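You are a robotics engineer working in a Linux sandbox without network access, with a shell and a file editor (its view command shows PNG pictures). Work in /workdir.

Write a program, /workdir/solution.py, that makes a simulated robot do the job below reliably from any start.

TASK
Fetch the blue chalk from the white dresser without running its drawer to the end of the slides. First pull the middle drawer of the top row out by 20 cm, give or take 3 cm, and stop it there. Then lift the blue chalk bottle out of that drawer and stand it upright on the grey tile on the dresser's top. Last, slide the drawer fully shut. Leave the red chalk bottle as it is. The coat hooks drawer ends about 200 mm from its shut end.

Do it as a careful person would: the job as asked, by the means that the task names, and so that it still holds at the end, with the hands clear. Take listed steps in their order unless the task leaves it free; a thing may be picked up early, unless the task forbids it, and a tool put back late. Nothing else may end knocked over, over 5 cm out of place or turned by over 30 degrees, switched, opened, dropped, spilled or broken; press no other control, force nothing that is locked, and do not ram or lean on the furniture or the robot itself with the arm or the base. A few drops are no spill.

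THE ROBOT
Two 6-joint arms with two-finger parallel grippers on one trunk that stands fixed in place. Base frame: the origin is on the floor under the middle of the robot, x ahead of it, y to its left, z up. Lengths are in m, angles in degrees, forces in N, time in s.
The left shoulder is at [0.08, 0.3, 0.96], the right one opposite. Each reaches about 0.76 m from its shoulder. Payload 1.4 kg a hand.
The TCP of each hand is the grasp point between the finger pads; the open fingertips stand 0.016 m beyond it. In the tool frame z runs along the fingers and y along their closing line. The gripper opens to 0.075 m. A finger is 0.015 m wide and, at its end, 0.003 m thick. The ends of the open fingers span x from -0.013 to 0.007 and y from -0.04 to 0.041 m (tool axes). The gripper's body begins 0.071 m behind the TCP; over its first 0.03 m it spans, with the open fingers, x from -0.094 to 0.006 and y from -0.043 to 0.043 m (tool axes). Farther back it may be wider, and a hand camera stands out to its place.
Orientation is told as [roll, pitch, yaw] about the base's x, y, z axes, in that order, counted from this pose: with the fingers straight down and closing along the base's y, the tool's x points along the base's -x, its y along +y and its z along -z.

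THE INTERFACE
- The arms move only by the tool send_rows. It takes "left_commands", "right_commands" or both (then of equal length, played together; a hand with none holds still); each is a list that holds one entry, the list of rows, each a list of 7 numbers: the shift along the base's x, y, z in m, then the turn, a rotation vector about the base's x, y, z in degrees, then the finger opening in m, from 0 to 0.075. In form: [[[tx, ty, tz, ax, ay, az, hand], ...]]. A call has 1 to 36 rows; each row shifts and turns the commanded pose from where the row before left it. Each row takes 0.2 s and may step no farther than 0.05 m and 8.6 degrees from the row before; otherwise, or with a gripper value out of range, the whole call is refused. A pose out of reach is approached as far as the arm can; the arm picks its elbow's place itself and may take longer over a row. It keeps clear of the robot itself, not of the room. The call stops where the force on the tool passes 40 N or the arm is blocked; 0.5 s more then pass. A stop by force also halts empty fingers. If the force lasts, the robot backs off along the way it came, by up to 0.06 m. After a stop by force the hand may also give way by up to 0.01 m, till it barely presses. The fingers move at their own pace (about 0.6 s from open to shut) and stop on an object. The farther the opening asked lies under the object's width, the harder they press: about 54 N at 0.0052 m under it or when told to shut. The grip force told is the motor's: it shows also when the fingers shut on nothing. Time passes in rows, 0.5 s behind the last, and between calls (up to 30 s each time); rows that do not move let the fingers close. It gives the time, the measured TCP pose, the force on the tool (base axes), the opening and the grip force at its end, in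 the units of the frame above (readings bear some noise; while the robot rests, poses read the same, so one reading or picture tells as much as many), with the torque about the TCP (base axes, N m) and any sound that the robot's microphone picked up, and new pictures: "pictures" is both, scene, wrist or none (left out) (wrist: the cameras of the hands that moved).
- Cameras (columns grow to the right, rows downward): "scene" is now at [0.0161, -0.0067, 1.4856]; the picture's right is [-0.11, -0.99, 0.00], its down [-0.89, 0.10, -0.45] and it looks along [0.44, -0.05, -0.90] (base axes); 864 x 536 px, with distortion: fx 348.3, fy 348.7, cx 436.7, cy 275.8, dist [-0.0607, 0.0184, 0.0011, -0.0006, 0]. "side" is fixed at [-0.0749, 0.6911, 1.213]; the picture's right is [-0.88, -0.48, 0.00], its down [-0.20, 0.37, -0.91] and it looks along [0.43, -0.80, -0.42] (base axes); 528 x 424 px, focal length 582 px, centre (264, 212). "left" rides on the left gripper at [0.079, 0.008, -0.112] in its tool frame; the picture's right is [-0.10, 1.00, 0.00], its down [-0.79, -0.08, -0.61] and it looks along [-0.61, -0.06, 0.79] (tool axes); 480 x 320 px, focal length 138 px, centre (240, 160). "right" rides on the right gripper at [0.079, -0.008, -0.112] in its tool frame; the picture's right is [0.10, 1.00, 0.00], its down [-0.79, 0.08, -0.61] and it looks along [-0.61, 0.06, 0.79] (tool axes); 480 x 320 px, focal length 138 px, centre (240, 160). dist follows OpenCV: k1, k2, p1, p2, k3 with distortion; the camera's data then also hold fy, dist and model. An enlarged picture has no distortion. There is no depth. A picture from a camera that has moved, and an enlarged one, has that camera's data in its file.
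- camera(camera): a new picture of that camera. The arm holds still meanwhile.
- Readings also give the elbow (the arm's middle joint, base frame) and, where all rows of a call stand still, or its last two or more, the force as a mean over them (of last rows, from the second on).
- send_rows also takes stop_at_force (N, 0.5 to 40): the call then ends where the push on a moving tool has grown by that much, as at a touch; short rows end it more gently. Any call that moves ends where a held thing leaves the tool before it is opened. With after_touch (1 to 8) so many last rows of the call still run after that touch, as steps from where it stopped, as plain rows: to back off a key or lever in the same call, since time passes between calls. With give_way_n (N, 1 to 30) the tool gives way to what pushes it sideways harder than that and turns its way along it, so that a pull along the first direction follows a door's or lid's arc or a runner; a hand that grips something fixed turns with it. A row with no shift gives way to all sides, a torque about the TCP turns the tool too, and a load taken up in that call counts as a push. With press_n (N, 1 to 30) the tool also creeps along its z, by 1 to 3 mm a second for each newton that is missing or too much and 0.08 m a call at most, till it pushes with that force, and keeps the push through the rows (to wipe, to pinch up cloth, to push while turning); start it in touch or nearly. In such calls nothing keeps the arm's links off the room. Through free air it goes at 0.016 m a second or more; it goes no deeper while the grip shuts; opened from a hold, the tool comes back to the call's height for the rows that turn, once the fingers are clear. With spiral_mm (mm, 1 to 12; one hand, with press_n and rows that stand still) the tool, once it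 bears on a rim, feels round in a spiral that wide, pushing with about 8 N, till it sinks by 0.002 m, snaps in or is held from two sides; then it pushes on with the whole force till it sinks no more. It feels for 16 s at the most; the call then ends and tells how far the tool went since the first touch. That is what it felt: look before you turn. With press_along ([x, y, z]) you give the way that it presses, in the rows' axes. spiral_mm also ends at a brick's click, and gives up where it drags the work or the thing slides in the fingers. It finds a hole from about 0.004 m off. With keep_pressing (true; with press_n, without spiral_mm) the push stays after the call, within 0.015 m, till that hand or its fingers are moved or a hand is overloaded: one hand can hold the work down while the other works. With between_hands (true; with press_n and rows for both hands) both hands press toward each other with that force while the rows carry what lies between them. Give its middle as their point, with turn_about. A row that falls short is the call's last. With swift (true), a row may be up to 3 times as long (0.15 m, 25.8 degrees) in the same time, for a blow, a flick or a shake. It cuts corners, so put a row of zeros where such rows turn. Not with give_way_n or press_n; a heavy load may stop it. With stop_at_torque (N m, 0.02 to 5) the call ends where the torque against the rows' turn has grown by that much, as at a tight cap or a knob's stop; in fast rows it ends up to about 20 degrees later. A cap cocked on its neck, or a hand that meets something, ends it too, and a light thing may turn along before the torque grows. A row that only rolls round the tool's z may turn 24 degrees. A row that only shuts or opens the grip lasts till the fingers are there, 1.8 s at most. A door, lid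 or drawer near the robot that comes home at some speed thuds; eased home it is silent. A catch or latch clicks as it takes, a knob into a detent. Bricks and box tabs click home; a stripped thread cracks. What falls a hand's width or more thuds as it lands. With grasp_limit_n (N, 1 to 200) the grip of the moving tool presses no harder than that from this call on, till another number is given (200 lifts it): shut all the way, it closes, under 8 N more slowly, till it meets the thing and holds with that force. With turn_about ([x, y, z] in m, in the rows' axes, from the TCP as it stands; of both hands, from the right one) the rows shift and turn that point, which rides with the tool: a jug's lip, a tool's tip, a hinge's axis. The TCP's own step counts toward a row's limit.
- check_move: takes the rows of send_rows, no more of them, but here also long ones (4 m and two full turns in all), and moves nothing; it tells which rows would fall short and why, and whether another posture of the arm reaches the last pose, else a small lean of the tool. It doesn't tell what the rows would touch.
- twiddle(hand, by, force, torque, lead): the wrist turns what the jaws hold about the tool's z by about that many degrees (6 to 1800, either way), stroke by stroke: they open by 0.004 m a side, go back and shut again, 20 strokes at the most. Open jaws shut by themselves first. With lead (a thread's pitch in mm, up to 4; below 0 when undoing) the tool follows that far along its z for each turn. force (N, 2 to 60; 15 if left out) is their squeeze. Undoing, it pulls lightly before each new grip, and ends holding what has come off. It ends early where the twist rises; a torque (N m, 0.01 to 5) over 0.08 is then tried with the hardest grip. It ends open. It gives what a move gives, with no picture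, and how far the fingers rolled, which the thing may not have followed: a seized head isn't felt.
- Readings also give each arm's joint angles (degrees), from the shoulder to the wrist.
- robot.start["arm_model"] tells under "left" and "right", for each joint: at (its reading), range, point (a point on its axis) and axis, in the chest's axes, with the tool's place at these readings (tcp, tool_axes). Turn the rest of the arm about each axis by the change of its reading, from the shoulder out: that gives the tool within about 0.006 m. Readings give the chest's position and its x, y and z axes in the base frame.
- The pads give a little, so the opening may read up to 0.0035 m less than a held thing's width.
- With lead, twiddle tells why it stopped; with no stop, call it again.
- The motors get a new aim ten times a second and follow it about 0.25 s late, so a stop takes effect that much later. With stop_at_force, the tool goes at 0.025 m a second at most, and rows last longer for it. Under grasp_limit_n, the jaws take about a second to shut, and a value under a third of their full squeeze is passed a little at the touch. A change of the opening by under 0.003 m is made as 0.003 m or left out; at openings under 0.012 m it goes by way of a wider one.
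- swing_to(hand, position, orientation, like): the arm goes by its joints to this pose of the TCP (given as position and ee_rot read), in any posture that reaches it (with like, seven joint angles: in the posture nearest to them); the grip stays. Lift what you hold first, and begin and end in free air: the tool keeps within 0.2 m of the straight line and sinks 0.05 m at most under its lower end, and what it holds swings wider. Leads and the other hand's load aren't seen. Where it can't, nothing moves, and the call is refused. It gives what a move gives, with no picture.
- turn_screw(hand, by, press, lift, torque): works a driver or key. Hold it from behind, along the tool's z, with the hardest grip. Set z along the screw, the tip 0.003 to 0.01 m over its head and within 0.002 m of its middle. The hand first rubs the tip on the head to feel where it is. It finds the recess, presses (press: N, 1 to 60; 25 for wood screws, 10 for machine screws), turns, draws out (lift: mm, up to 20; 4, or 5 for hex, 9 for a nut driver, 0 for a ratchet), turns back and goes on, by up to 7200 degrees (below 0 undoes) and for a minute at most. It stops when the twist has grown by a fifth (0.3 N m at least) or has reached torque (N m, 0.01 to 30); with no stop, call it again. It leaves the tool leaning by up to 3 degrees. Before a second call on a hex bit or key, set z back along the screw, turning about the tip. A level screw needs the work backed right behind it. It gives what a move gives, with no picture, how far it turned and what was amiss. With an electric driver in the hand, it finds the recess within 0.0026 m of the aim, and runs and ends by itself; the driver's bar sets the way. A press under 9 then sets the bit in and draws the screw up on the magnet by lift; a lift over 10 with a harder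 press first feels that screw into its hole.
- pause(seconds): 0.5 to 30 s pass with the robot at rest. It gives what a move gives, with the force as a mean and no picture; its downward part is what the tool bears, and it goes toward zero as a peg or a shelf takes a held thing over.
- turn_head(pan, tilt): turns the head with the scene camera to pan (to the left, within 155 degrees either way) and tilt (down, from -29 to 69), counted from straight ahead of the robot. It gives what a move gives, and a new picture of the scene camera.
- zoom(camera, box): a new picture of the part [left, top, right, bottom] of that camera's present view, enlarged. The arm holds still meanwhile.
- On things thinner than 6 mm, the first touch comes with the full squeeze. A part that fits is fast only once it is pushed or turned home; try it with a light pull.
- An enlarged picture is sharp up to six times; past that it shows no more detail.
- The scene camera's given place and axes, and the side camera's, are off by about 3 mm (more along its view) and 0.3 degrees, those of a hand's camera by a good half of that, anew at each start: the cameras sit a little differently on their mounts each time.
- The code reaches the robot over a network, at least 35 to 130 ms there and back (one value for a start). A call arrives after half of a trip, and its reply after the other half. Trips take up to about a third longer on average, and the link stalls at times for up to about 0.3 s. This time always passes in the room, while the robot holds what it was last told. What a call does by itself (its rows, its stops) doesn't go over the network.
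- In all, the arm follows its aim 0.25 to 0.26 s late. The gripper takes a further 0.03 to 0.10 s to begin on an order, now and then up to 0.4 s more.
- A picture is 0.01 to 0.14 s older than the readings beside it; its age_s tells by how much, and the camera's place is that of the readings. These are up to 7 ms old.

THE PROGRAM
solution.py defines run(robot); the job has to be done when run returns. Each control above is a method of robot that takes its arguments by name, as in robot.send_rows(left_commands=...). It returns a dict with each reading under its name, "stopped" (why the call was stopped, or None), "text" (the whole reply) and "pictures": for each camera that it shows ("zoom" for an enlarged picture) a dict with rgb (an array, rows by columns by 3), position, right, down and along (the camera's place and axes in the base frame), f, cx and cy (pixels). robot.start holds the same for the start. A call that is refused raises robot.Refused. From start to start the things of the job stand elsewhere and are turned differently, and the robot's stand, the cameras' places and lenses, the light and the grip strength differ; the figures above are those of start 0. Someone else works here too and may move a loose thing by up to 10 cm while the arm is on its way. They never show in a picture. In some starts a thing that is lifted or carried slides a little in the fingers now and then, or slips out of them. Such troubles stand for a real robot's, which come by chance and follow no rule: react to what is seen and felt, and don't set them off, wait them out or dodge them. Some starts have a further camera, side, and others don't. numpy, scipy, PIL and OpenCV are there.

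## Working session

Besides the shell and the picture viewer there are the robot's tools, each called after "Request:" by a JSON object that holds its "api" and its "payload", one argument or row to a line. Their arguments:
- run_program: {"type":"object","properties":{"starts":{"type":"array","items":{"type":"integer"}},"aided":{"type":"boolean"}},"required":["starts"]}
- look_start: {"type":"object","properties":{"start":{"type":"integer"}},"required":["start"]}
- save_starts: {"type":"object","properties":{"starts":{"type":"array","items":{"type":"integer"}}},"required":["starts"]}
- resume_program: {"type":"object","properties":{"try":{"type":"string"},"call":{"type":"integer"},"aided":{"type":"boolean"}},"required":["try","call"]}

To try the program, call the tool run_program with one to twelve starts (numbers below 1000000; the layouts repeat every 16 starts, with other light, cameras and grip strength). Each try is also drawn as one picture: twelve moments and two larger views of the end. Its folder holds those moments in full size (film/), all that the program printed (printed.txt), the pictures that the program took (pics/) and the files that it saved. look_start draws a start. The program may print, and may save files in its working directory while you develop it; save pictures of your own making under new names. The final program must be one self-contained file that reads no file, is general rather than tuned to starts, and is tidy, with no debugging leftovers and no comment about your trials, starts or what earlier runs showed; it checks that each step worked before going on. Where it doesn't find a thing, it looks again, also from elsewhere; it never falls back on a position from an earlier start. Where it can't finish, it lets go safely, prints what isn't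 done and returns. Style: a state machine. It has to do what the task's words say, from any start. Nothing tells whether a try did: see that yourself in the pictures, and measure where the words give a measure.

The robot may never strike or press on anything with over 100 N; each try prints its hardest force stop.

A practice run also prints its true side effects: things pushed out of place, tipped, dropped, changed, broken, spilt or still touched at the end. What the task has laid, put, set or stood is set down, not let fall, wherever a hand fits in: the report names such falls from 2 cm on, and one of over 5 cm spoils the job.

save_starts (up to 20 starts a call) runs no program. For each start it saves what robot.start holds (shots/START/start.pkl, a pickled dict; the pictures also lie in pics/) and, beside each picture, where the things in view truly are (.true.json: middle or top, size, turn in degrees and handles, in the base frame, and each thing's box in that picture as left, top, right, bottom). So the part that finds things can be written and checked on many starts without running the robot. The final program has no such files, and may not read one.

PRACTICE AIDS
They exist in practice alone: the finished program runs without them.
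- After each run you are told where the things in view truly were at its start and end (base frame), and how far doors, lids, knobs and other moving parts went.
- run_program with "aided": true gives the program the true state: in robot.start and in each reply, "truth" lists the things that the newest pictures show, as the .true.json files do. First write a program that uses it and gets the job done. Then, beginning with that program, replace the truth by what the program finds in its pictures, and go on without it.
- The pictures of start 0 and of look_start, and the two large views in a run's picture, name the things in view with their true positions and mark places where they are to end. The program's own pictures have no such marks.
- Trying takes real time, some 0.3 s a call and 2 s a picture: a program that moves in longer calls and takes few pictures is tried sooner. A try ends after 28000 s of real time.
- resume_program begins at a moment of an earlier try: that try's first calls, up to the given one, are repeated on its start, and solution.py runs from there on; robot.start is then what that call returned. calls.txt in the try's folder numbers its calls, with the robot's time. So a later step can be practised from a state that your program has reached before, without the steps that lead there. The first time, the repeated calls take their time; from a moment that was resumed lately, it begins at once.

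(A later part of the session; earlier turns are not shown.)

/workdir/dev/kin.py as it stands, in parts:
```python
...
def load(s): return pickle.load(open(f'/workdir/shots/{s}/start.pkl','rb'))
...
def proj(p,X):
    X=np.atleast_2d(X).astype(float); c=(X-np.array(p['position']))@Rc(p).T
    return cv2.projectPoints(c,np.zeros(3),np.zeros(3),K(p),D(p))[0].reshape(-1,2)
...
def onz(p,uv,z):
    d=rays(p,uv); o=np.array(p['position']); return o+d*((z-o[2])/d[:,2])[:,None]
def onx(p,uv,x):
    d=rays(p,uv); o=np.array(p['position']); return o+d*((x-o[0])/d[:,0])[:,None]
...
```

View /workdir/dev/a.png

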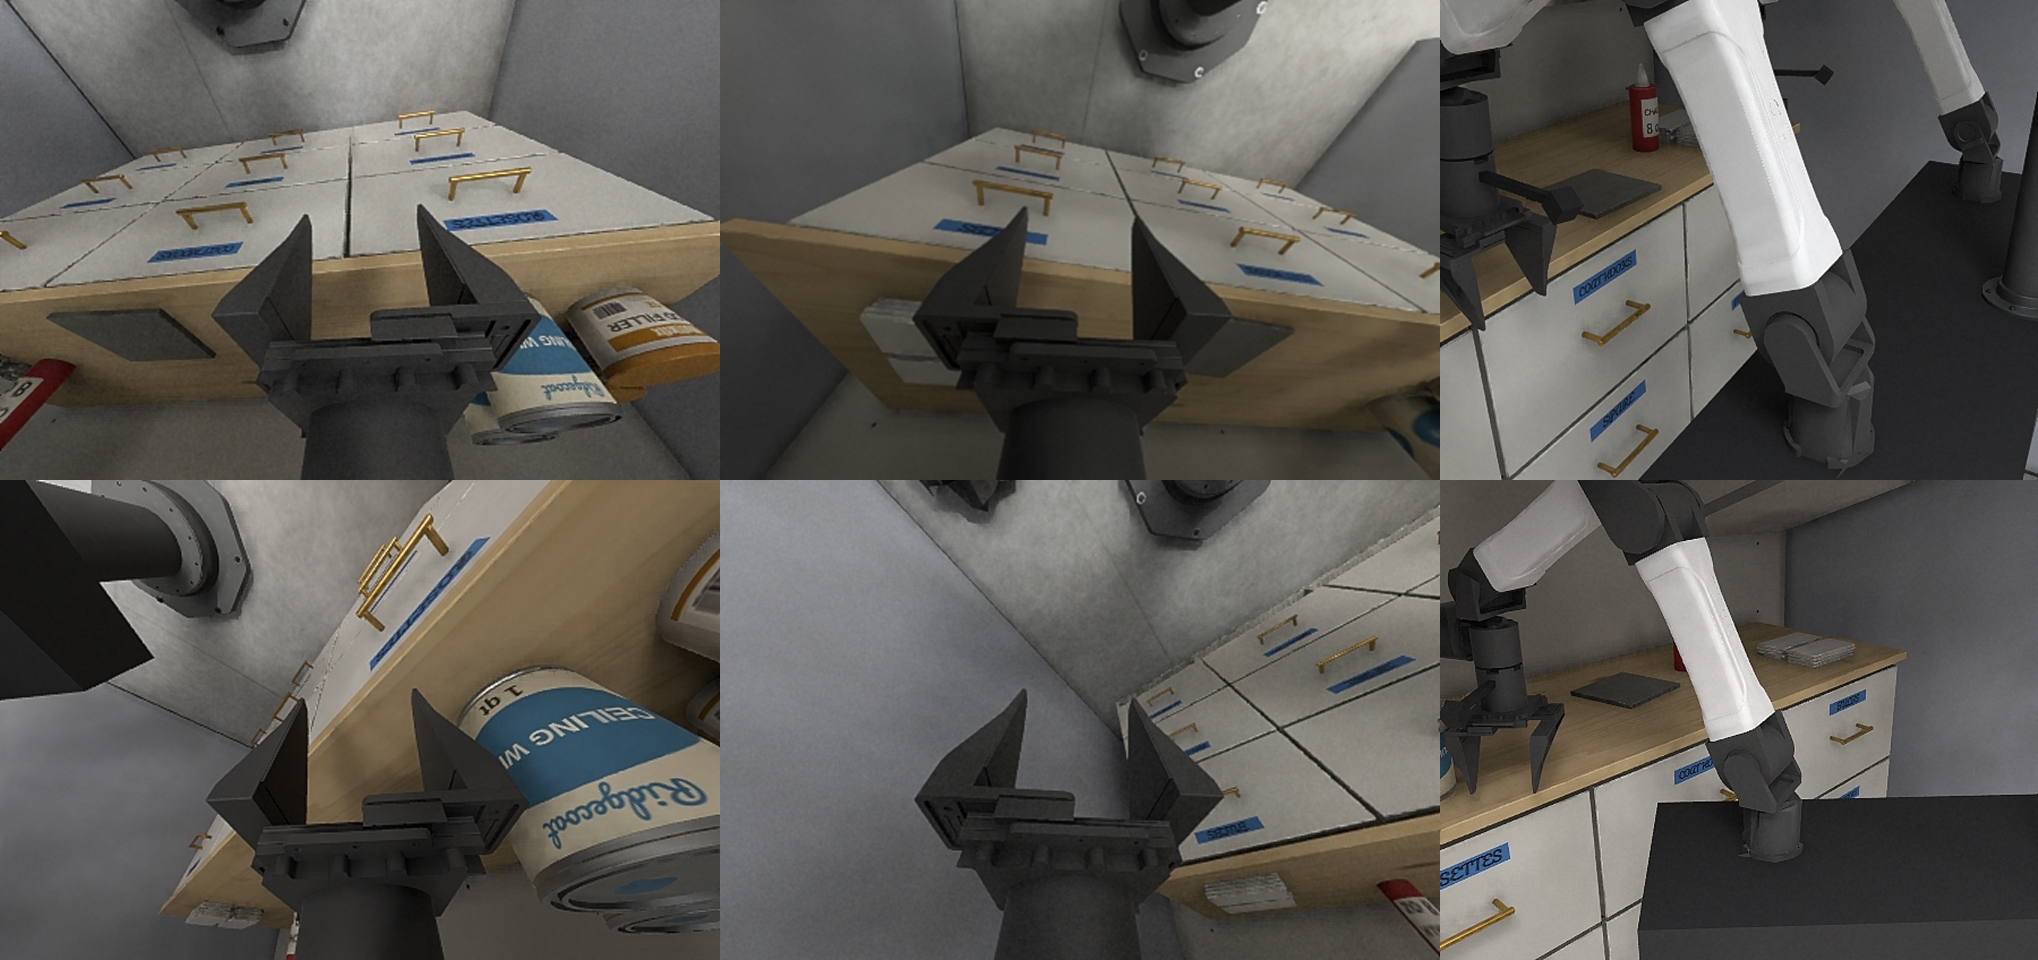

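```bash
cd /workdir; cat >> dev/kin.py <<'EOF'

R0=np.diag([-1.,1,-1])
def rpy2R(r): return Rot.from_euler('xyz',r,degrees=True).as_matrix()@R0
def R2rpy(R): return Rot.from_matrix(R@R0).as_euler('xyz',degrees=True)
def rod(a,t):
    Kx=np.array([[0,-a[2],a[1]],[a[2],0,-a[0]],[-a[1],a[0],0]]); return np.eye(3)+np.sin(t)*Kx+(1-np.cos(t))*Kx@Kx
class Arm:
    def __init__(s,m):
        s.idx=[i for i,a in enumerate(m['axis']) if np.linalg.norm(a)>0.5]
        s.q0=np.radians(m['at'])[s.idx]; s.lim=np.radians(m['range'])[s.idx]
        s.P=np.array(m['point'])[s.idx]+[0,0,.96]; s.A=np.array(m['axis'])[s.idx]; s.A/=np.linalg.norm(s.A,axis=1,keepdims=True)
        s.t=np.array(m['tcp'])+[0,0,.96]; s.R=Rot.from_matrix(np.array(m['tool_axes']).T).as_matrix()
    def fk(s,q):
        R=np.eye(3);t=np.zeros(3);P=[];A=[]
        for i in range(6):
            P.append(R@s.P[i]+t);A.append(R@s.A[i])
            r=rod(s.A[i],q[i]-s.q0[i]); t=t+R@(s.P[i]-r@s.P[i]); R=R@r
        return R@s.t+t,R@s.R,np.array(P),np.array(A)
    def ik(s,p,R,q=None,it=60):
        q=s.q0.copy() if q is None else q.copy()
        for _ in range(it):
            t,r,P,A=s.fk(q); e=np.r_[p-t,0.2*Rot.from_matrix(R@r.T).as_rotvec()]
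            if np.linalg.norm(e)<2e-4: return q,True
            J=np.vstack([np.cross(A,t-P).T,0.2*A.T])
            dq=J.T@np.linalg.solve(J@J.T+1e-4*np.eye(6),e); dq*=min(1,0.4/np.abs(dq).max())
            q=np.clip(q+dq,s.lim[:,0],s.lim[:,1])
        return q,False
    def margin(s,q): return np.degrees(np.minimum(q-s.lim[:,0],s.lim[:,1]-q).min())
EOF
cat > dev/h1.py <<'EOF'
import sys; sys.path.insert(0,'dev')
from kin import *
np.set_printoptions(precision=3,suppress=True,linewidth=200)
d=load(0); arms={h:Arm(d['arm_model'][h]) for h in ('left','right')}
for hp,yaw in (([.462,.05],0),([.462,-.05],0),([.562,-.05],0),([.433,.362],45)):
  n=np.array([np.cos(np.radians(yaw)),np.sin(np.radians(yaw)),0]); l=np.cross([0,0,1],n)
  print('handle',hp,yaw)
  for h in ('left',):
   a=arms[h]
   for tilt in (30,45,60,75):
    for sgn in (1,-1):
     for sk in (0,):
      z=n*np.sin(np.radians(tilt))+np.array([0,0,-1])*np.cos(np.radians(tilt)); x=sgn*l
      R=np.c_[x,np.cross(z,x),z]
      q=None;out=''
      for u in (0,.1,.2):
        p=np.r_[hp,.703]-u*n
        q,ok=a.ik(p,R,q); t,r,P,A=a.fk(q)
        if u!=.1: out+=f' | {ok} {np.degrees(q).round(0)} w{P[4]}'
      print(h,tilt,sgn,out)
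EOF
python3 dev/h1.py
```

```text
handle [0.462, 0.05] 0
left 30 1  | True [ 43.  56.  97.   4. 110. -51.] w[ 0.405 -0.018  0.863] | True [ 68.  44. 127.  -3. 118. -25.] w[ 0.193 -0.03   0.855]
left 30 -1  | False [ 33.  49. 114.  -9. 106. 118.] w[0.409 0.075 0.864] | False [ 59.  38. 149. -23. 115. 118.] w[0.2   0.067 0.859]
left 45 1  | True [ 46.  58. 107. -19. 121. -54.] w[ 0.367 -0.017  0.843] | True [ 74.  49. 130. -13. 133. -22.] w[ 0.155 -0.031  0.831]
left 45 -1  | True [ 36.  53. 124. -36. 114. 117.] w[0.369 0.076 0.846] | False [ 67.  46. 152. -40. 130. 118.] w[0.161 0.067 0.837]
left 60 1  | True [ 49.  64. 112. -45. 131. -60.] w[ 0.335 -0.013  0.816] | True [ 79.  56. 129. -24. 148. -22.] w[ 0.125 -0.031  0.799]
left 60 -1  | True [ 39.  63. 128. -64. 123. 112.] w[0.336 0.079 0.818] | False [ 73.  59. 151. -57. 146. 118.] w[0.13  0.067 0.806]
left 75 1  | True [ 51.  76. 110. -73. 138. -73.] w[ 0.311 -0.006  0.782] | True [ 82.  67. 127. -41. 163. -29.] w[ 0.106 -0.028  0.764]
left 75 -1  | False [ 40.  77. 124. -88. 129. 102.] w[0.312 0.085 0.779] | False [ 78.  75. 146. -78. 161. 118.] w[0.108 0.067 0.771]
handle [0.462, -0.05] 0
left 30 1  | True [ 51.  70.  66.  24. 113. -43.] w[ 0.402 -0.123  0.861] | True [ 73.  55.  99.  17. 119. -19.] w[ 0.19  -0.131  0.854]
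left 30 -1  | False [ 44.  58.  94.   6. 110. 118.] w[ 0.405 -0.03   0.862] | False [ 68.  44. 126.  -2. 118. 118.] w[ 0.197 -0.033  0.857]
left 45 1  | True [ 54.  68.  79.   2. 125. -46.] w[ 0.364 -0.122  0.841] | True [ 78.  58. 101.   9. 134. -17.] w[ 0.153 -0.132  0.829]
left 45 -1  | False [ 47.  59. 104. -17. 121. 118.] w[ 0.367 -0.029  0.843] | False [ 73.  48. 129. -13. 133. 118.] w[ 0.159 -0.033  0.835]
left 60 1  | True [ 57.  72.  86. -21. 136. -53.] w[ 0.334 -0.118  0.813] | True [ 82.  64. 101.   1. 149. -16.] w[ 0.124 -0.132  0.796]
left 60 -1  | False [ 50.  65. 109. -42. 131. 118.] w[ 0.335 -0.026  0.816] | False [ 78.  56. 129. -24. 148. 118.] w[ 0.128 -0.033  0.803]
left 75 1  | True [ 59.  80.  86. -49. 145. -67.] w[ 0.311 -0.109  0.781] | True [ 84.  71. 100. -12. 164. -22.] w[ 0.105 -0.13   0.76 ]
left 75 -1  | True [ 52.  76. 107. -70. 139. 108.] w[ 0.311 -0.018  0.782] | False [ 82.  67. 126. -42. 163. 118.] w[ 0.108 -0.033  0.767]
handle [0.562, -0.05] 0
left 30 1  | False [ 43.  89.  25.  42. 110. -51.] w[ 0.496 -0.109  0.863] | True [ 61.  60.  88.  17. 116. -33.] w[ 0.297 -0.127  0.858]
left 30 -1  | False [ 36.  72.  63.  20. 107. 118.] w[ 0.508 -0.027  0.864] | False [ 54.  49. 113.  -1. 114. 118.] w[ 0.302 -0.033  0.86 ]
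left 45 1  | True [ 46.  83.  47.  15. 120. -54.] w[ 0.467 -0.117  0.843] | True [ 65.  61.  95.   1. 130. -34.] w[ 0.26  -0.127  0.836]
left 45 -1  | False [ 39.  69.  80.  -6. 116. 118.] w[ 0.469 -0.025  0.845] | False [ 59.  52. 120. -20. 127. 118.] w[ 0.263 -0.033  0.839]
left 60 1  | True [ 48.  82.  61. -13. 130. -61.] w[ 0.435 -0.113  0.816] | True [ 68.  66.  99. -17. 143. -39.] w[ 0.23  -0.125  0.808]
left 60 -1  | True [ 41.  72.  88. -33. 124. 113.] w[ 0.436 -0.021  0.818] | False [ 63.  60. 123. -42. 140. 118.] w[ 0.232 -0.031  0.811]
left 75 1  | True [ 49.  90.  62. -40. 137. -73.] w[ 0.411 -0.105  0.783] | True [ 70.  75.  99. -45. 155. -54.] w[ 0.21  -0.117  0.777]
left 75 -1  | True [ 42.  81.  87. -59. 130. 103.] w[ 0.411 -0.015  0.783] | False [ 65.  73. 120. -71. 151. 118.] w[ 0.21  -0.025  0.779]
handle [0.433, 0.362] 45
left 30 1  | True [  5.  46. 122.  -8. 112. -44.] w[0.442 0.269 0.861] | True [ 40.  40. 137.  -0. 120.  -6.] w[0.294 0.105 0.849]
left 30 -1  | False [ -7.  41. 139. -24. 108. 118.] w[0.379 0.339 0.863] | False [ 34.  35. 162. -24. 119. 118.] w[0.231 0.187 0.856]
left 45 1  | True [  9.  50. 129. -29. 125. -46.] w[0.414 0.242 0.84 ] | True [ 47.  47. 135.   1. 135.   3.] w[0.266 0.077 0.819]
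left 45 -1  | False [ -2.  49. 146. -51. 119. 118.] w[0.35  0.311 0.844] | False [ 44.  43. 161. -25. 135. 118.] w[0.201 0.163 0.832]
left 60 1  | True [ 13.  60. 131. -53. 137. -51.] w[0.391 0.222 0.813] | True [ 53.  56. 127.  10. 149.  15.] w[0.244 0.057 0.777]
left 60 -1  | False [  2.  64. 147. -80. 129. 118.] w[0.326 0.29  0.816] | False [ 52.  50. 156. -14. 149. 118.] w[0.177 0.148 0.803]
left 75 1  | True [ 16.  74. 128. -83. 148. -65.] w[0.369 0.212 0.781] | True [ 56.  69. 114.  33. 161.  38.] w[0.227 0.049 0.723]
left 75 -1  | False [  5.  81. 145. -88. 138. 107.] w[0.282 0.28  0.759] | False [ 58.  55. 147.  15. 161. 118.] w[0.159 0.143 0.779]
```

```bash
cd /workdir; cat > dev/base.py <<'EOF'
import numpy as np, pickle, cv2
from scipy.spatial.transform import Rotation as Rot
np.set_printoptions(precision=4,suppress=True,linewidth=200)
R0=np.diag([-1.,1,-1])
def rpy2R(r): return Rot.from_euler('xyz',r,degrees=True).as_matrix()@R0
def R2rpy(R): return Rot.from_matrix(R@R0).as_euler('xyz',degrees=True)
class B:
    def __init__(s,robot): s.robot=robot; s.r=robot.start; s.g={'left':.075,'right':.075}; s.log=[]
    def pose(s,h): return np.array(s.r[h+'_position']),rpy2R(s.r[h+'_ee_rot'])
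    def rows(s,h,p,R,g,step=.03,ang=6,frm=None):
        p0,r0=frm or s.pose(h); d=np.array(p)-p0; w=np.degrees(Rot.from_matrix(R@r0.T).as_rotvec())
        n=max(1,int(np.ceil(max(np.linalg.norm(d)/step,np.linalg.norm(w)/ang))))
        return [[*(d/n).tolist(),*(w/n).tolist(),g] for _ in range(n)]
    def send(s,h,rows,tag='',**k):
        s.r=s.robot.send_rows(**{h+'_commands':[rows]},**k); s.g[h]=rows[-1][6]; s.show(h,tag); return s.r
    def show(s,h,tag=''):
        r=s.r; print(tag,'t',r['t'],r[h+'_position'],r[h+'_ee_rot'],'F',r[h+'_force'],'w',r[h+'_width'],r[h+'_grip_force'],'q',r[h+'_joint angles'],r['stopped'])
    def move(s,h,p,R,g=None,step=.03,ang=6,tag='',**k):
        print('  aim',np.array(p),R2rpy(R))
        return s.send(h,s.rows(h,p,R,s.g[h] if g is None else g,step,ang),tag,**k)
    def keep(s,name,r):
        pickle.dump(r,open(name+'.pkl','wb'))
def handleR(n,tilt,sgn=1,sk=0):
    l=np.cross([0,0,1],n); t=np.radians(tilt); k=np.radians(sk)
    z0=n*np.sin(t)+np.array([0,0,-1.])*np.cos(t); x0=sgn*l; y=np.cross(z0,x0)
    z=np.cos(k)*z0-np.sin(k)*x0
    return np.c_[np.cross(y,z),y,z]
EOF
cat dev/base.py > solution.py; cat >> solution.py <<'EOF'
def run(robot):
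    b=B(robot); h='left'
    T={t['name']:t for t in robot.start['truth']} if isinstance(robot.start['truth'],list) else None
    print(type(robot.start['truth']))
    d=T['coat hooks drawer']; H=np.array(d['handles'][0]); n=-np.array(d['axis']); n/=np.linalg.norm(n)
    r=robot.zoom(camera='scene',box=[385,200,505,280]); b.keep('z0',r); print(r['text'])
    for x in (.30,.26,.24,.22):
      for tilt in (15,25,35,45):
        R=handleR(n,tilt)
        rows=b.rows(h,[.36,0,.75],R,.03,.05,8)+b.rows(h,[x,0,.703],R,.03,.02,8,frm=(np.array([.36,0,.75]),R))
        c=robot.check_move(left_commands=[rows]); print(x,tilt,len(rows),c['text'])
    print(c.keys())
    for i in range(3): b.send(h,[[0,0,0,0,0,0,.075]],'zero')
    R=handleR(n,45)
    b.move(h,H-R[:,2]*.10+[0,0,.02],R,.04,pictures='both'); b.keep('p1',b.r); print(b.r['text'])
    b.move(h,H-R[:,2]*.05,R,.04)
    b.move(h,H-R[:,2]*.05,R,.04,pictures='both'); b.keep('p2',b.r)
    r=robot.zoom(camera='left',box=[120,60,360,220]); b.keep('z1',r)
    b.keep('s1',robot.camera(camera='side'))
EOF
```

```text
(no output)
```

Request:
{"api": "run_program", "payload": {
  "starts": [2],
  "aided": true
}}

```text
start 2: the program ran to its end; ended at 9 s after 25 calls; force stops 0; side effects: none; picture: runs/002_start2/film.png
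truly, at the start (base frame, m): coat hooks drawer middle [0.697, 0.0, 0.645], slid to 0.0 (shut 0.0, open 0.32); floor tile middle [0.658, 0.041, 0.844], turned -24.0 degrees; chalk bottle middle [0.669, -0.22, 0.92], turned -90.0 degrees; paint tin middle [0.661, 0.421, 0.901], turned -92.0 degrees; wall tile middle [0.646, -0.478, 0.85], turned -89.0 degrees; wall tile middle [0.646, -0.48, 0.864], turned -91.0 degrees; wall tile middle [0.646, -0.481, 0.857], turned -91.0 degrees; wall tile middle [0.646, -0.479, 0.843], turned -90.0 degrees; wood filler tub middle [0.66, 0.562, 0.882], turned -88.0 degrees; wall tile middle [0.736, -0.479, 0.857], turned -94.0 degrees; wall tile middle [0.735, -0.481, 0.864], turned -89.0 degrees; wall tile middle [0.736, -0.478, 0.85], turned -87.0 degrees; wall tile middle [0.736, -0.482, 0.843], turned -94.0 degrees; bulbs drawer middle [0.697, -0.436, 0.645], slid to 0.0 (shut 0.0, open 0.32); paint tin middle [0.784, 0.42, 0.901], turned -86.0 degrees; rosettes drawer middle [0.697, 0.436, 0.645], slid to 0.0 (shut 0.0, open 0.32)
truly, at the end (base frame, m): coat hooks drawer middle [0.697, 0.0, 0.645], slid to 0.0 (shut 0.0, open 0.32); floor tile middle [0.658, 0.041, 0.844], turned -24.0 degrees; chalk bottle middle [0.669, -0.22, 0.92], turned -90.0 degrees; wall tile middle [0.646, -0.478, 0.85], turned -89.0 degrees; wall tile middle [0.646, -0.48, 0.864], turned -91.0 degrees; wall tile middle [0.646, -0.481, 0.857], turned -91.0 degrees; wall tile middle [0.646, -0.479, 0.843], turned -90.0 degrees; wall tile middle [0.735, -0.481, 0.864], turned -89.0 degrees; spare drawer middle [0.697, 0.0, 0.405], slid to 0.0 (shut 0.0, open 0.32); bulbs drawer middle [0.697, -0.436, 0.645], slid to 0.0 (shut 0.0, open 0.32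)
truly, parts that move: coat hooks drawer slides from 0 (shut) to 320 (open) mm: 0 at the start, 0 to 0 on the way, 0 at the end; bulbs drawer slides from 0 (shut) to 320 (open) mm: 0 at the start, 0 to 0 on the way, 0 at the end; rosettes drawer slides from 0 (shut) to 320 (open) mm: 0 at the start, 0 to 0 on the way, 0 at the end; spare drawer slides from 0 (shut) to 320 (open) mm: 0 at the start, 0 to 0 on the way, 0 at the end
xes)
0.22 25 20 left hand would fall short: row 18, 19, 20 (row 18: the arm would meet the robot's body; short by 0.006 m and 0.0 degrees; no clear posture reaches the last pose from here; it does with the tool turned by [0.0, 15.0, 0.0] degrees about the base axes)
0.22 35 20 left hand would fall short: row 17, 18, 19, 20 (row 17: the arm would meet the robot's body; short by 0.018 m and 0.0 degrees; no clear posture reaches the last pose from here; it does with the tool turned by [0.0, 30.0, 0.0] degrees about the base axes)
0.22 45 21 left hand would fall short: row 16, 17, 18, 19, 20, 21 (row 16: the arm would meet the robot's body; short by 0.011 m and 0.0 degrees; no clear posture reaches the last pose from here)
dict_keys(['stopped', 'text', 'left hand would fall short', 'truth', 'pictures'])
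zero t 1.5 [0.3935, 0.2997, 0.8881] [0.4, 0.9, -0.6] F [-0.1, -0.8, 0.7] w 0.0749 0.1 q [0.3, 26.7, 0.0, 92.8, 61.4, 90.4, -0.3] None
zero t 2.3 [0.3935, 0.2997, 0.8881] [0.4, 0.9, -0.6] F [0.0, 0.3, 0.8] w 0.0749 0.1 q [0.3, 26.7, 0.0, 92.8, 61.4, 90.4, -0.3] None
zero t 3.0 [0.3935, 0.2997, 0.8881] [0.4, 0.9, -0.6] F [0.0, -0.4, -0.4] w 0.0749 0.1 q [0.3, 26.7, 0.0, 92.8, 61.4, 90.4, -0.3] None
  aim [0.4413 0.     0.7937] [ 45.   0. -90.]
 t 7.0 [0.4399, 0.0018, 0.7948] [44.8, -0.3, -89.9] F [-2.1, 2.4, 2.6] w 0.04 0.0 q [52.4, 45.0, 0.0, 101.2, 2.5, 123.9, -47.1] None
t: 7.0
left_position: [0.4399, 0.0018, 0.7948]
left_ee_rot: [44.8, -0.3, -89.9]
left_force: [-2.1, 2.4, 2.6]
left_ft_torque: [-0.03, 0.13, 0.05]
left_width: 0.04
left_grip_force: 0.0
left_joint angles: [52.4, 45.0, 0.0, 101.2, 2.5, 123.9, -47.1]
left_elbow: [0.1863, 0.136, 1.147]
right_position: [0.3982, -0.2989, 0.8845]
right_ee_rot: [-0.4, -0.2, 0.7]
right_force: [0.2, 0.3, -0.4]
right_ft_torque: [0.0, -0.02, 0.0]
right_width: 0.0749
right_grip_force: 0.0
right_joint angles: [0.4, 26.8, 0.0, 93.2, 59.7, 90.4, -0.3]
right_elbow: [0.1991, -0.299, 1.1961]
left joints allow a turn about the tool's z of: [70.0, -170.0]
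chest position: [0.0001, 0.0, 0.96]
chest axes: [[1.0, 0.0, 0.0], [0.0, 1.0, 0.0], [0.0, 0.0, 1.0]]
head pan, tilt: [1.6, 60.8]
  aim [0.4766 0.     0.7384] [ 45.   0. -90.]
 t 8.1 [0.4759, 0.0003, 0.7402] [45.4, 0.2, -89.7] F [-6.1, 6.1, 4.2] w 0.04 0.0 q [49.2, 57.3, 0.0, 93.3, -3.9, 122.9, -50.7] None
  aim [0.4766 0.     0.7384] [ 45.   0. -90.]
 t 8.9 [0.4776, -0.0023, 0.7392] [45.2, -0.1, -90.1] F [-0.8, 0.7, 1.4] w 0.04 0.0 q [49.1, 57.6, 0.0, 92.7, -3.8, 122.3, -50.9] None
```

```bash
cd /workdir; cd runs/002_start2; ls . pics film; head -20 printed.txt | cut -c1-330; cat calls.txt | cut -c1-200 | tail -12
```

```text
.:
calls.txt
film
film.png
p1.pkl
p2.pkl
pics
printed.txt
s1.pkl
solution.py
z0.pkl
z1.pkl

film:
00_0s.png
01_0s.png
02_7s.png
03_7s.png
04_7s.png
05_7s.png
06_9s.png
07_9s.png
08_9s.png
09_9s.png
10_9s.png
11_9s.png

pics:
000_left.json
000_left.png
000_right.json
000_right.png
000_scene.json
000_scene.png
000_side.json
000_side.png
001_zoom.json
001_zoom.png
021_left.json
021_left.png
021_scene.json
021_scene.png
023_left.json
023_left.png
023_scene.json
023_scene.png
024_zoom.json
024_zoom.png
025_side.json
025_side.png
<class 'list'>
6.69 times; it has an f, cx and cy of its own
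0.3 15 16 every row is in reach
0.3 25 16 every row is in reach
0.3 35 16 every row is in reach
0.3 45 17 left hand would fall short: row 16, 17 (row 16: the arm would meet the robot's body; short by 0.004 m and 0.0 degrees; no clear posture reaches the last pose from here; it does with the tool turned by [0.0, 15.0, 0.0] degrees about the base axes)
0.26 15 18 every row is in reach
0.26 25 18 left hand would fall short: row 18 (row 18: the arm would meet the robot's body; short by 0.006 m and 0.0 degrees; no clear posture reaches the last pose from here; it does with the tool turned by [0.0, 15.0, 0.0] degrees about the base axes)
0.26 35 18 left hand would fall short: row 17, 18 (row 17: the arm would meet the robot's body; short by 0.019 m and 0.0 degrees; no clear posture reaches the last pose from here; it does with the tool turned by [0.0, 15.0, 0.0] degrees about the base axes)
0.26 45 19 left hand would fall short: row 16, 17, 18, 19 (row 16: the arm would meet the robot's body; short by 0.009 m and 0.0 degrees; no clear posture reaches the last pose from here; it does with the tool turned by [0.0, 30.0, 0.0] degrees about the base axes)
0.24 15 19 every row is in reach
0.24 25 19 left hand would fall short: row 18, 19 (row 18: the arm would meet the robot's body; short by 0.006 m and 0.0 degrees; no clear posture reaches the last pose from here; it does with the tool turned by [0.0, 15.0, 0.0] degrees about the base axes)
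0.24 35 19 left hand would fall short: row 17, 18, 19 (row 17: the arm would meet the robot's body; short by 0.019 m and 0.0 degrees; no clear posture reaches the last pose from here; it does with the tool turned by [0.0, 30.0, 0.0] degrees about the base axes)
0.24 45 20 left hand would fall short: row 16, 17, 18, 19, 20 (row 16: the arm would meet the robot's body; short by 0.01 m and 0.0 degrees; no clear posture reaches the last pose from here; it does with the tool turned by [0.0, 30.0, 0.0] degrees about the base axes)
0.22 15 20 left hand would fall short: row 20 (row 20: the arm would meet the robot's body; short by 0.014 m and 0.0 degrees; no clear posture reaches the last pose from here; it does with the tool turned by [0.0, 15.0, 0.0] degrees about the base axes)
0.22 25 20 left hand would fall short: row 18, 19, 20 (row 18: the arm would meet the robot's body; short by 0.006 m and 0.0 degrees; no clear posture reaches the last pose from here; it does with the tool turned by [0.0, 15.0, 0.0] degrees about the base axes)
0.22 35 20 left hand would fall short: row 17, 18, 19, 20 (row 17: the arm would meet the robot's body; short by 0.018 m and 0.0 degrees; no clear posture reaches the last pose from here; it does with the tool turned by [0.0, 30.0, 0.0] degrees about the base axes)
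0.22 45 21 left hand would fall short: row 16, 17, 18, 19, 20, 21 (row 16: the arm would meet the robot's body; short by 0.011 m and 0.0 degrees; no clear posture reaches the last pose from here)
dict_keys(['stopped', 'text', 'left hand would fall short', 'truth', 'pictures'])
zero t 1.5 [0.3935, 0.2997, 0.8881] [0.4, 0.9, -0.6] F [-0.1, -0.8, 0.7] w 0.0749 0.1 q [0.3, 26.7, 0.0, 92.8, 61.4, 90.4, -0.3] None
14 0.6 s check_move
15 0.7 s check_move
16 0.7 s check_move
17 0.8 s check_move
18 1.5 s send_rows
19 2.3 s send_rows
20 3.0 s send_rows
21 7.0 s send_rows
22 8.1 s send_rows
23 8.9 s send_rows
24 9.0 s zoom
25 9.0 s camera
```

View /workdir/runs/002_start2/pics/001_zoom.png

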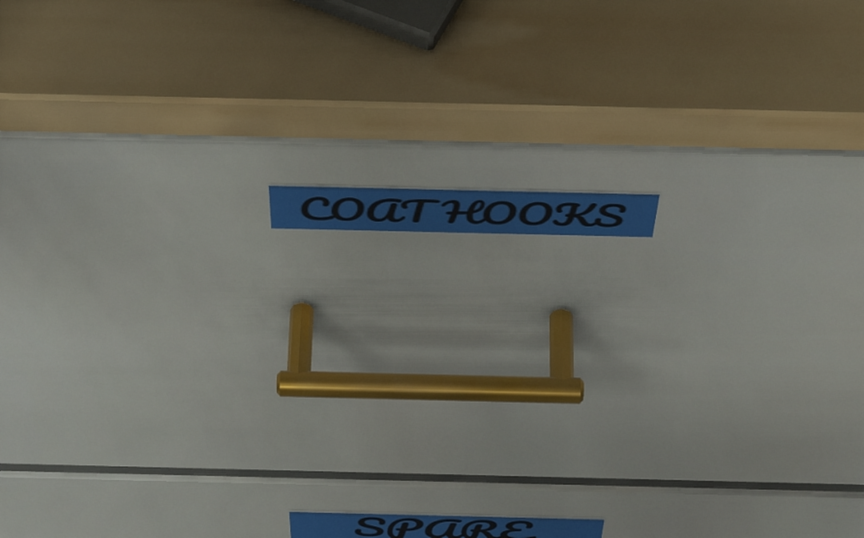

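View /workdir/runs/002_start2/pics/024_zoom.png

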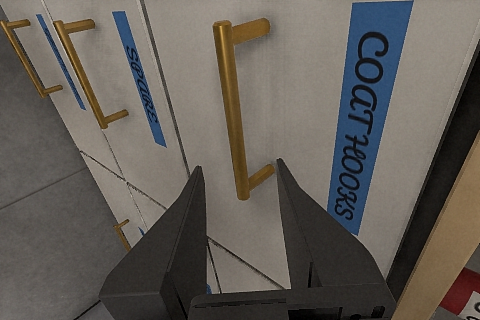

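View /workdir/runs/002_start2/film.png

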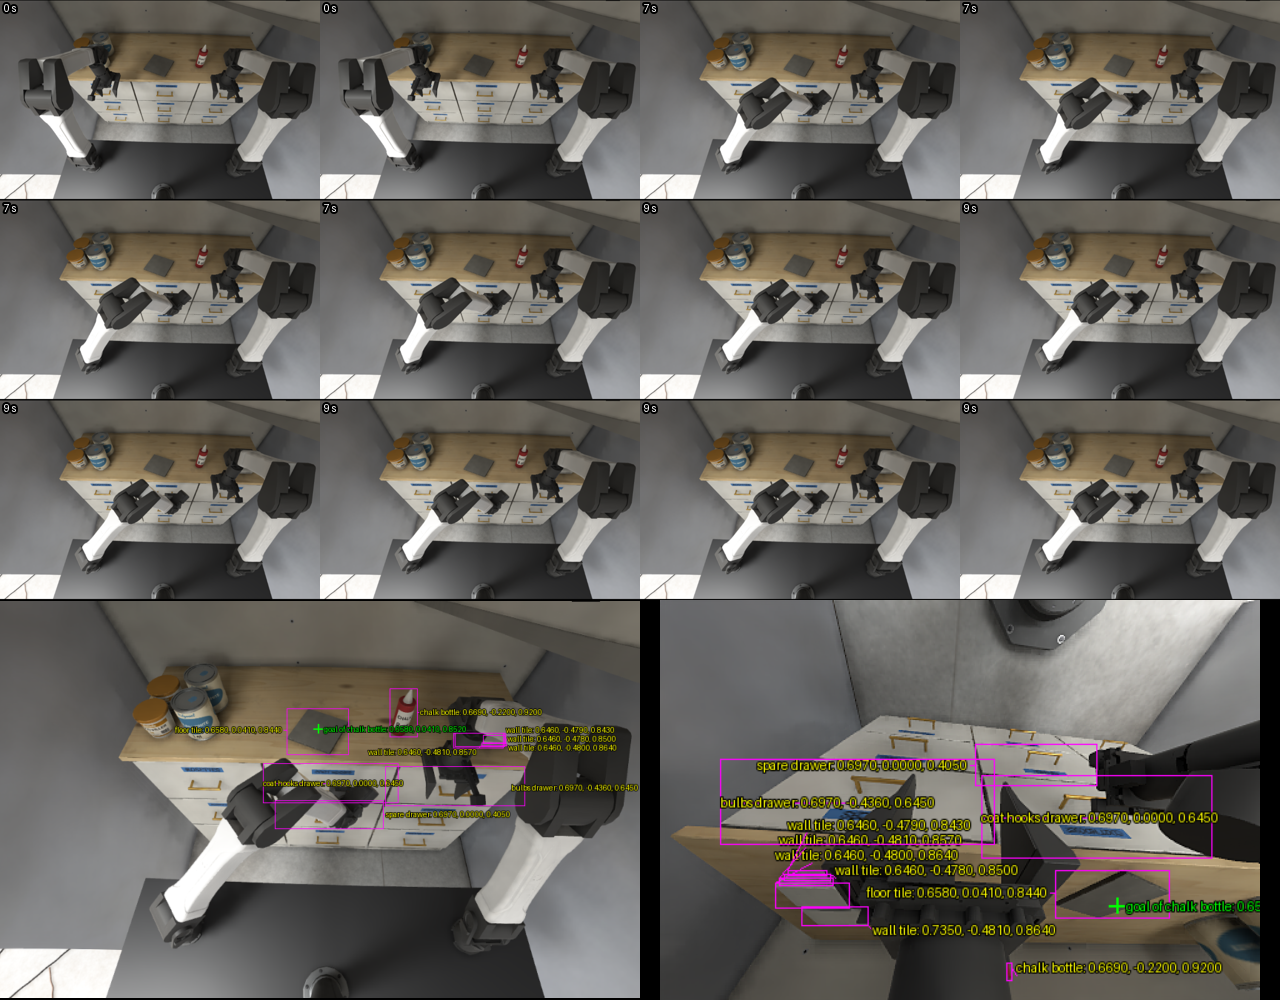

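```bash
cd /workdir; python3 -c "
import sys; sys.path.insert(0,'dev')
from kin import *
np.set_printoptions(precision=4,suppress=True)
p=pickle.load(open('runs/002_start2/z0.pkl','rb'))['pictures']['zoom']
print({k:v for k,v in p.items() if k!='rgb'})
print('bar',onz(p,[[277,384],[584,391],[430,375],[430,400]],0.703))
print('post',onz(p,[[301,312],[561,318],[301,303],[290,340],[312,340]],0.703))
print('top edge',onz(p,[[10,94],[850,112]],0.84))
for x in (0.54,0.547,0.55): print(x,onx(p,[[269,186],[659,195],[272,228],[653,237],[430,477],[430,140]],x))
r=pickle.load(open('runs/002_start2/p2.pkl','rb')); print(r.keys()); 
p=pickle.load(open('runs/002_start2/z1.pkl','rb'))['pictures']['zoom']
print({k:v for k,v in p.items() if k!='rgb'})
print(proj(p,[[.512,.06,.703],[.512,-.06,.703],[.547,.05,.703],[.547,-.05,.703]]))
R=rpy2R(r['left_ee_rot']);t=np.array(r['left_position'])
print(proj(p,[t+R@[0,.02,.016],t+R@[0,-.02,.016],t]))
"
```

```text
{'position': array([0.0196, 0.0018, 1.4886]), 'right': array([ 0.0275, -0.9996,  0.    ]), 'down': array([-0.873 , -0.0241, -0.4871]), 'along': array([ 0.4869,  0.0134, -0.8733]), 'f': 2431.9, 'cx': 375.6, 'cy': 509.7, 'age_s': 0.029}
bar [[ 0.5114  0.0529  0.703 ]
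 [ 0.5114 -0.0639  0.703 ]
 [ 0.517  -0.0053  0.703 ]
 [ 0.5058 -0.0055  0.703 ]]
post [[ 0.5445  0.0452  0.703 ]
 [ 0.5445 -0.0555  0.703 ]
 [ 0.5487  0.0453  0.703 ]
 [ 0.5315  0.0488  0.703 ]
 [ 0.5317  0.0404  0.703 ]]
top edge [[ 0.5385  0.1396  0.84  ]
 [ 0.5386 -0.1434  0.84  ]]
0.54 [[ 0.54    0.054   0.7896]
 [ 0.54   -0.0845  0.7894]
 [ 0.54    0.0539  0.7642]
 [ 0.54   -0.0849  0.764 ]
 [ 0.54   -0.0072  0.5851]
 [ 0.54   -0.0026  0.818 ]]
0.547 [[ 0.547   0.0547  0.7802]
 [ 0.547  -0.0856  0.78  ]
 [ 0.547   0.0546  0.7545]
 [ 0.547  -0.086   0.7542]
 [ 0.547  -0.0073  0.573 ]
 [ 0.547  -0.0027  0.809 ]]
0.55 [[ 0.55    0.055   0.7762]
 [ 0.55   -0.0861  0.776 ]
 [ 0.55    0.0549  0.7503]
 [ 0.55   -0.0865  0.75  ]
 [ 0.55   -0.0074  0.5678]
 [ 0.55   -0.0027  0.8051]]
dict_keys(['stopped', 'text', 't', 'left_position', 'left_ee_rot', 'left_force', 'left_ft_torque', 'left_width', 'left_grip_force', 'left_joint angles', 'left_elbow', 'right_position', 'right_ee_rot', 'right_force', 'right_ft_torque', 'right_width', 'right_grip_force', 'right_joint angles', 'right_elbow', "left joints allow a turn about the tool's z of", 'chest position', 'chest axes', 'head pan, tilt', 'truth', 'pictures'])
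{'position': array([0.4048, 0.0769, 0.8256]), 'right': array([ 0.7015, -0.0966,  0.7061]), 'down': array([-0.49  , -0.7849,  0.3793]), 'along': array([ 0.5176, -0.612 , -0.5979]), 'f': 276.9, 'cx': 240.0, 'cy': 200.0, 'age_s': 0.04}
[[220.6264  29.3101]
 [242.4196 210.9715]
 [266.753   38.8677]
 [271.3733 179.5608]]
[[272.7002 167.33  ]
 [199.4876 173.4043]
 [235.4045 187.3828]]
```

```bash
cd /workdir; cat dev/base.py > solution.py; cat >> solution.py <<'EOF'
def run(robot):
    b=B(robot); h='left'
    T={t['name']:t for t in robot.start['truth']}
    d=T['coat hooks drawer']; H=np.array(d['handles'][0]); n=-np.array(d['axis']); n/=np.linalg.norm(n)
    p,R=b.pose(h)
    b.move(h,p+[0,0,.03]-n*.06,R)
    R=handleR(n,22)
    b.move(h,H-n*.09+[0,0,.15],R,.032)
    b.move(h,H-R[:,2]*.045,R,.032,step=.02,pictures='wrist'); b.keep('p1',b.r)
    b.move(h,H-R[:,2]*.0,R,.032,step=.01,pictures='wrist',stop_at_force=25); b.keep('p2',b.r)
    b.send(h,[[0,0,0,0,0,0,0.]],'grip',pictures='wrist'); b.keep('p3',b.r)
    p0,R1=b.pose(h)
    for i in range(4):
        b.send(h,[[*(-n*.01),0,0,0,0.]]*5,'pull')
    print('moved',(p0-b.pose(h)[0])@n)
    b.send(h,[[0,0,0,0,0,0,0.032]],'open')
    p,R=b.pose(h)
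    b.move(h,p+[0,0,.05],R,step=.015)
    b.move(h,p+[0,0,.20],R)
    b.move(h,[.25,.4,1.0],rpy2R([0,0,0]),.075)
    r=robot.turn_head(pan=np.degrees(np.arctan2(H[1],H[0])),tilt=66); b.keep('s1',r)
    for t in r['truth']:
        if 'wall' not in t['name']: print(t)
    r=robot.zoom(camera='scene',box=[282,170,582,356]); b.keep('z1',r)
EOF
```

```text
(no output)
```

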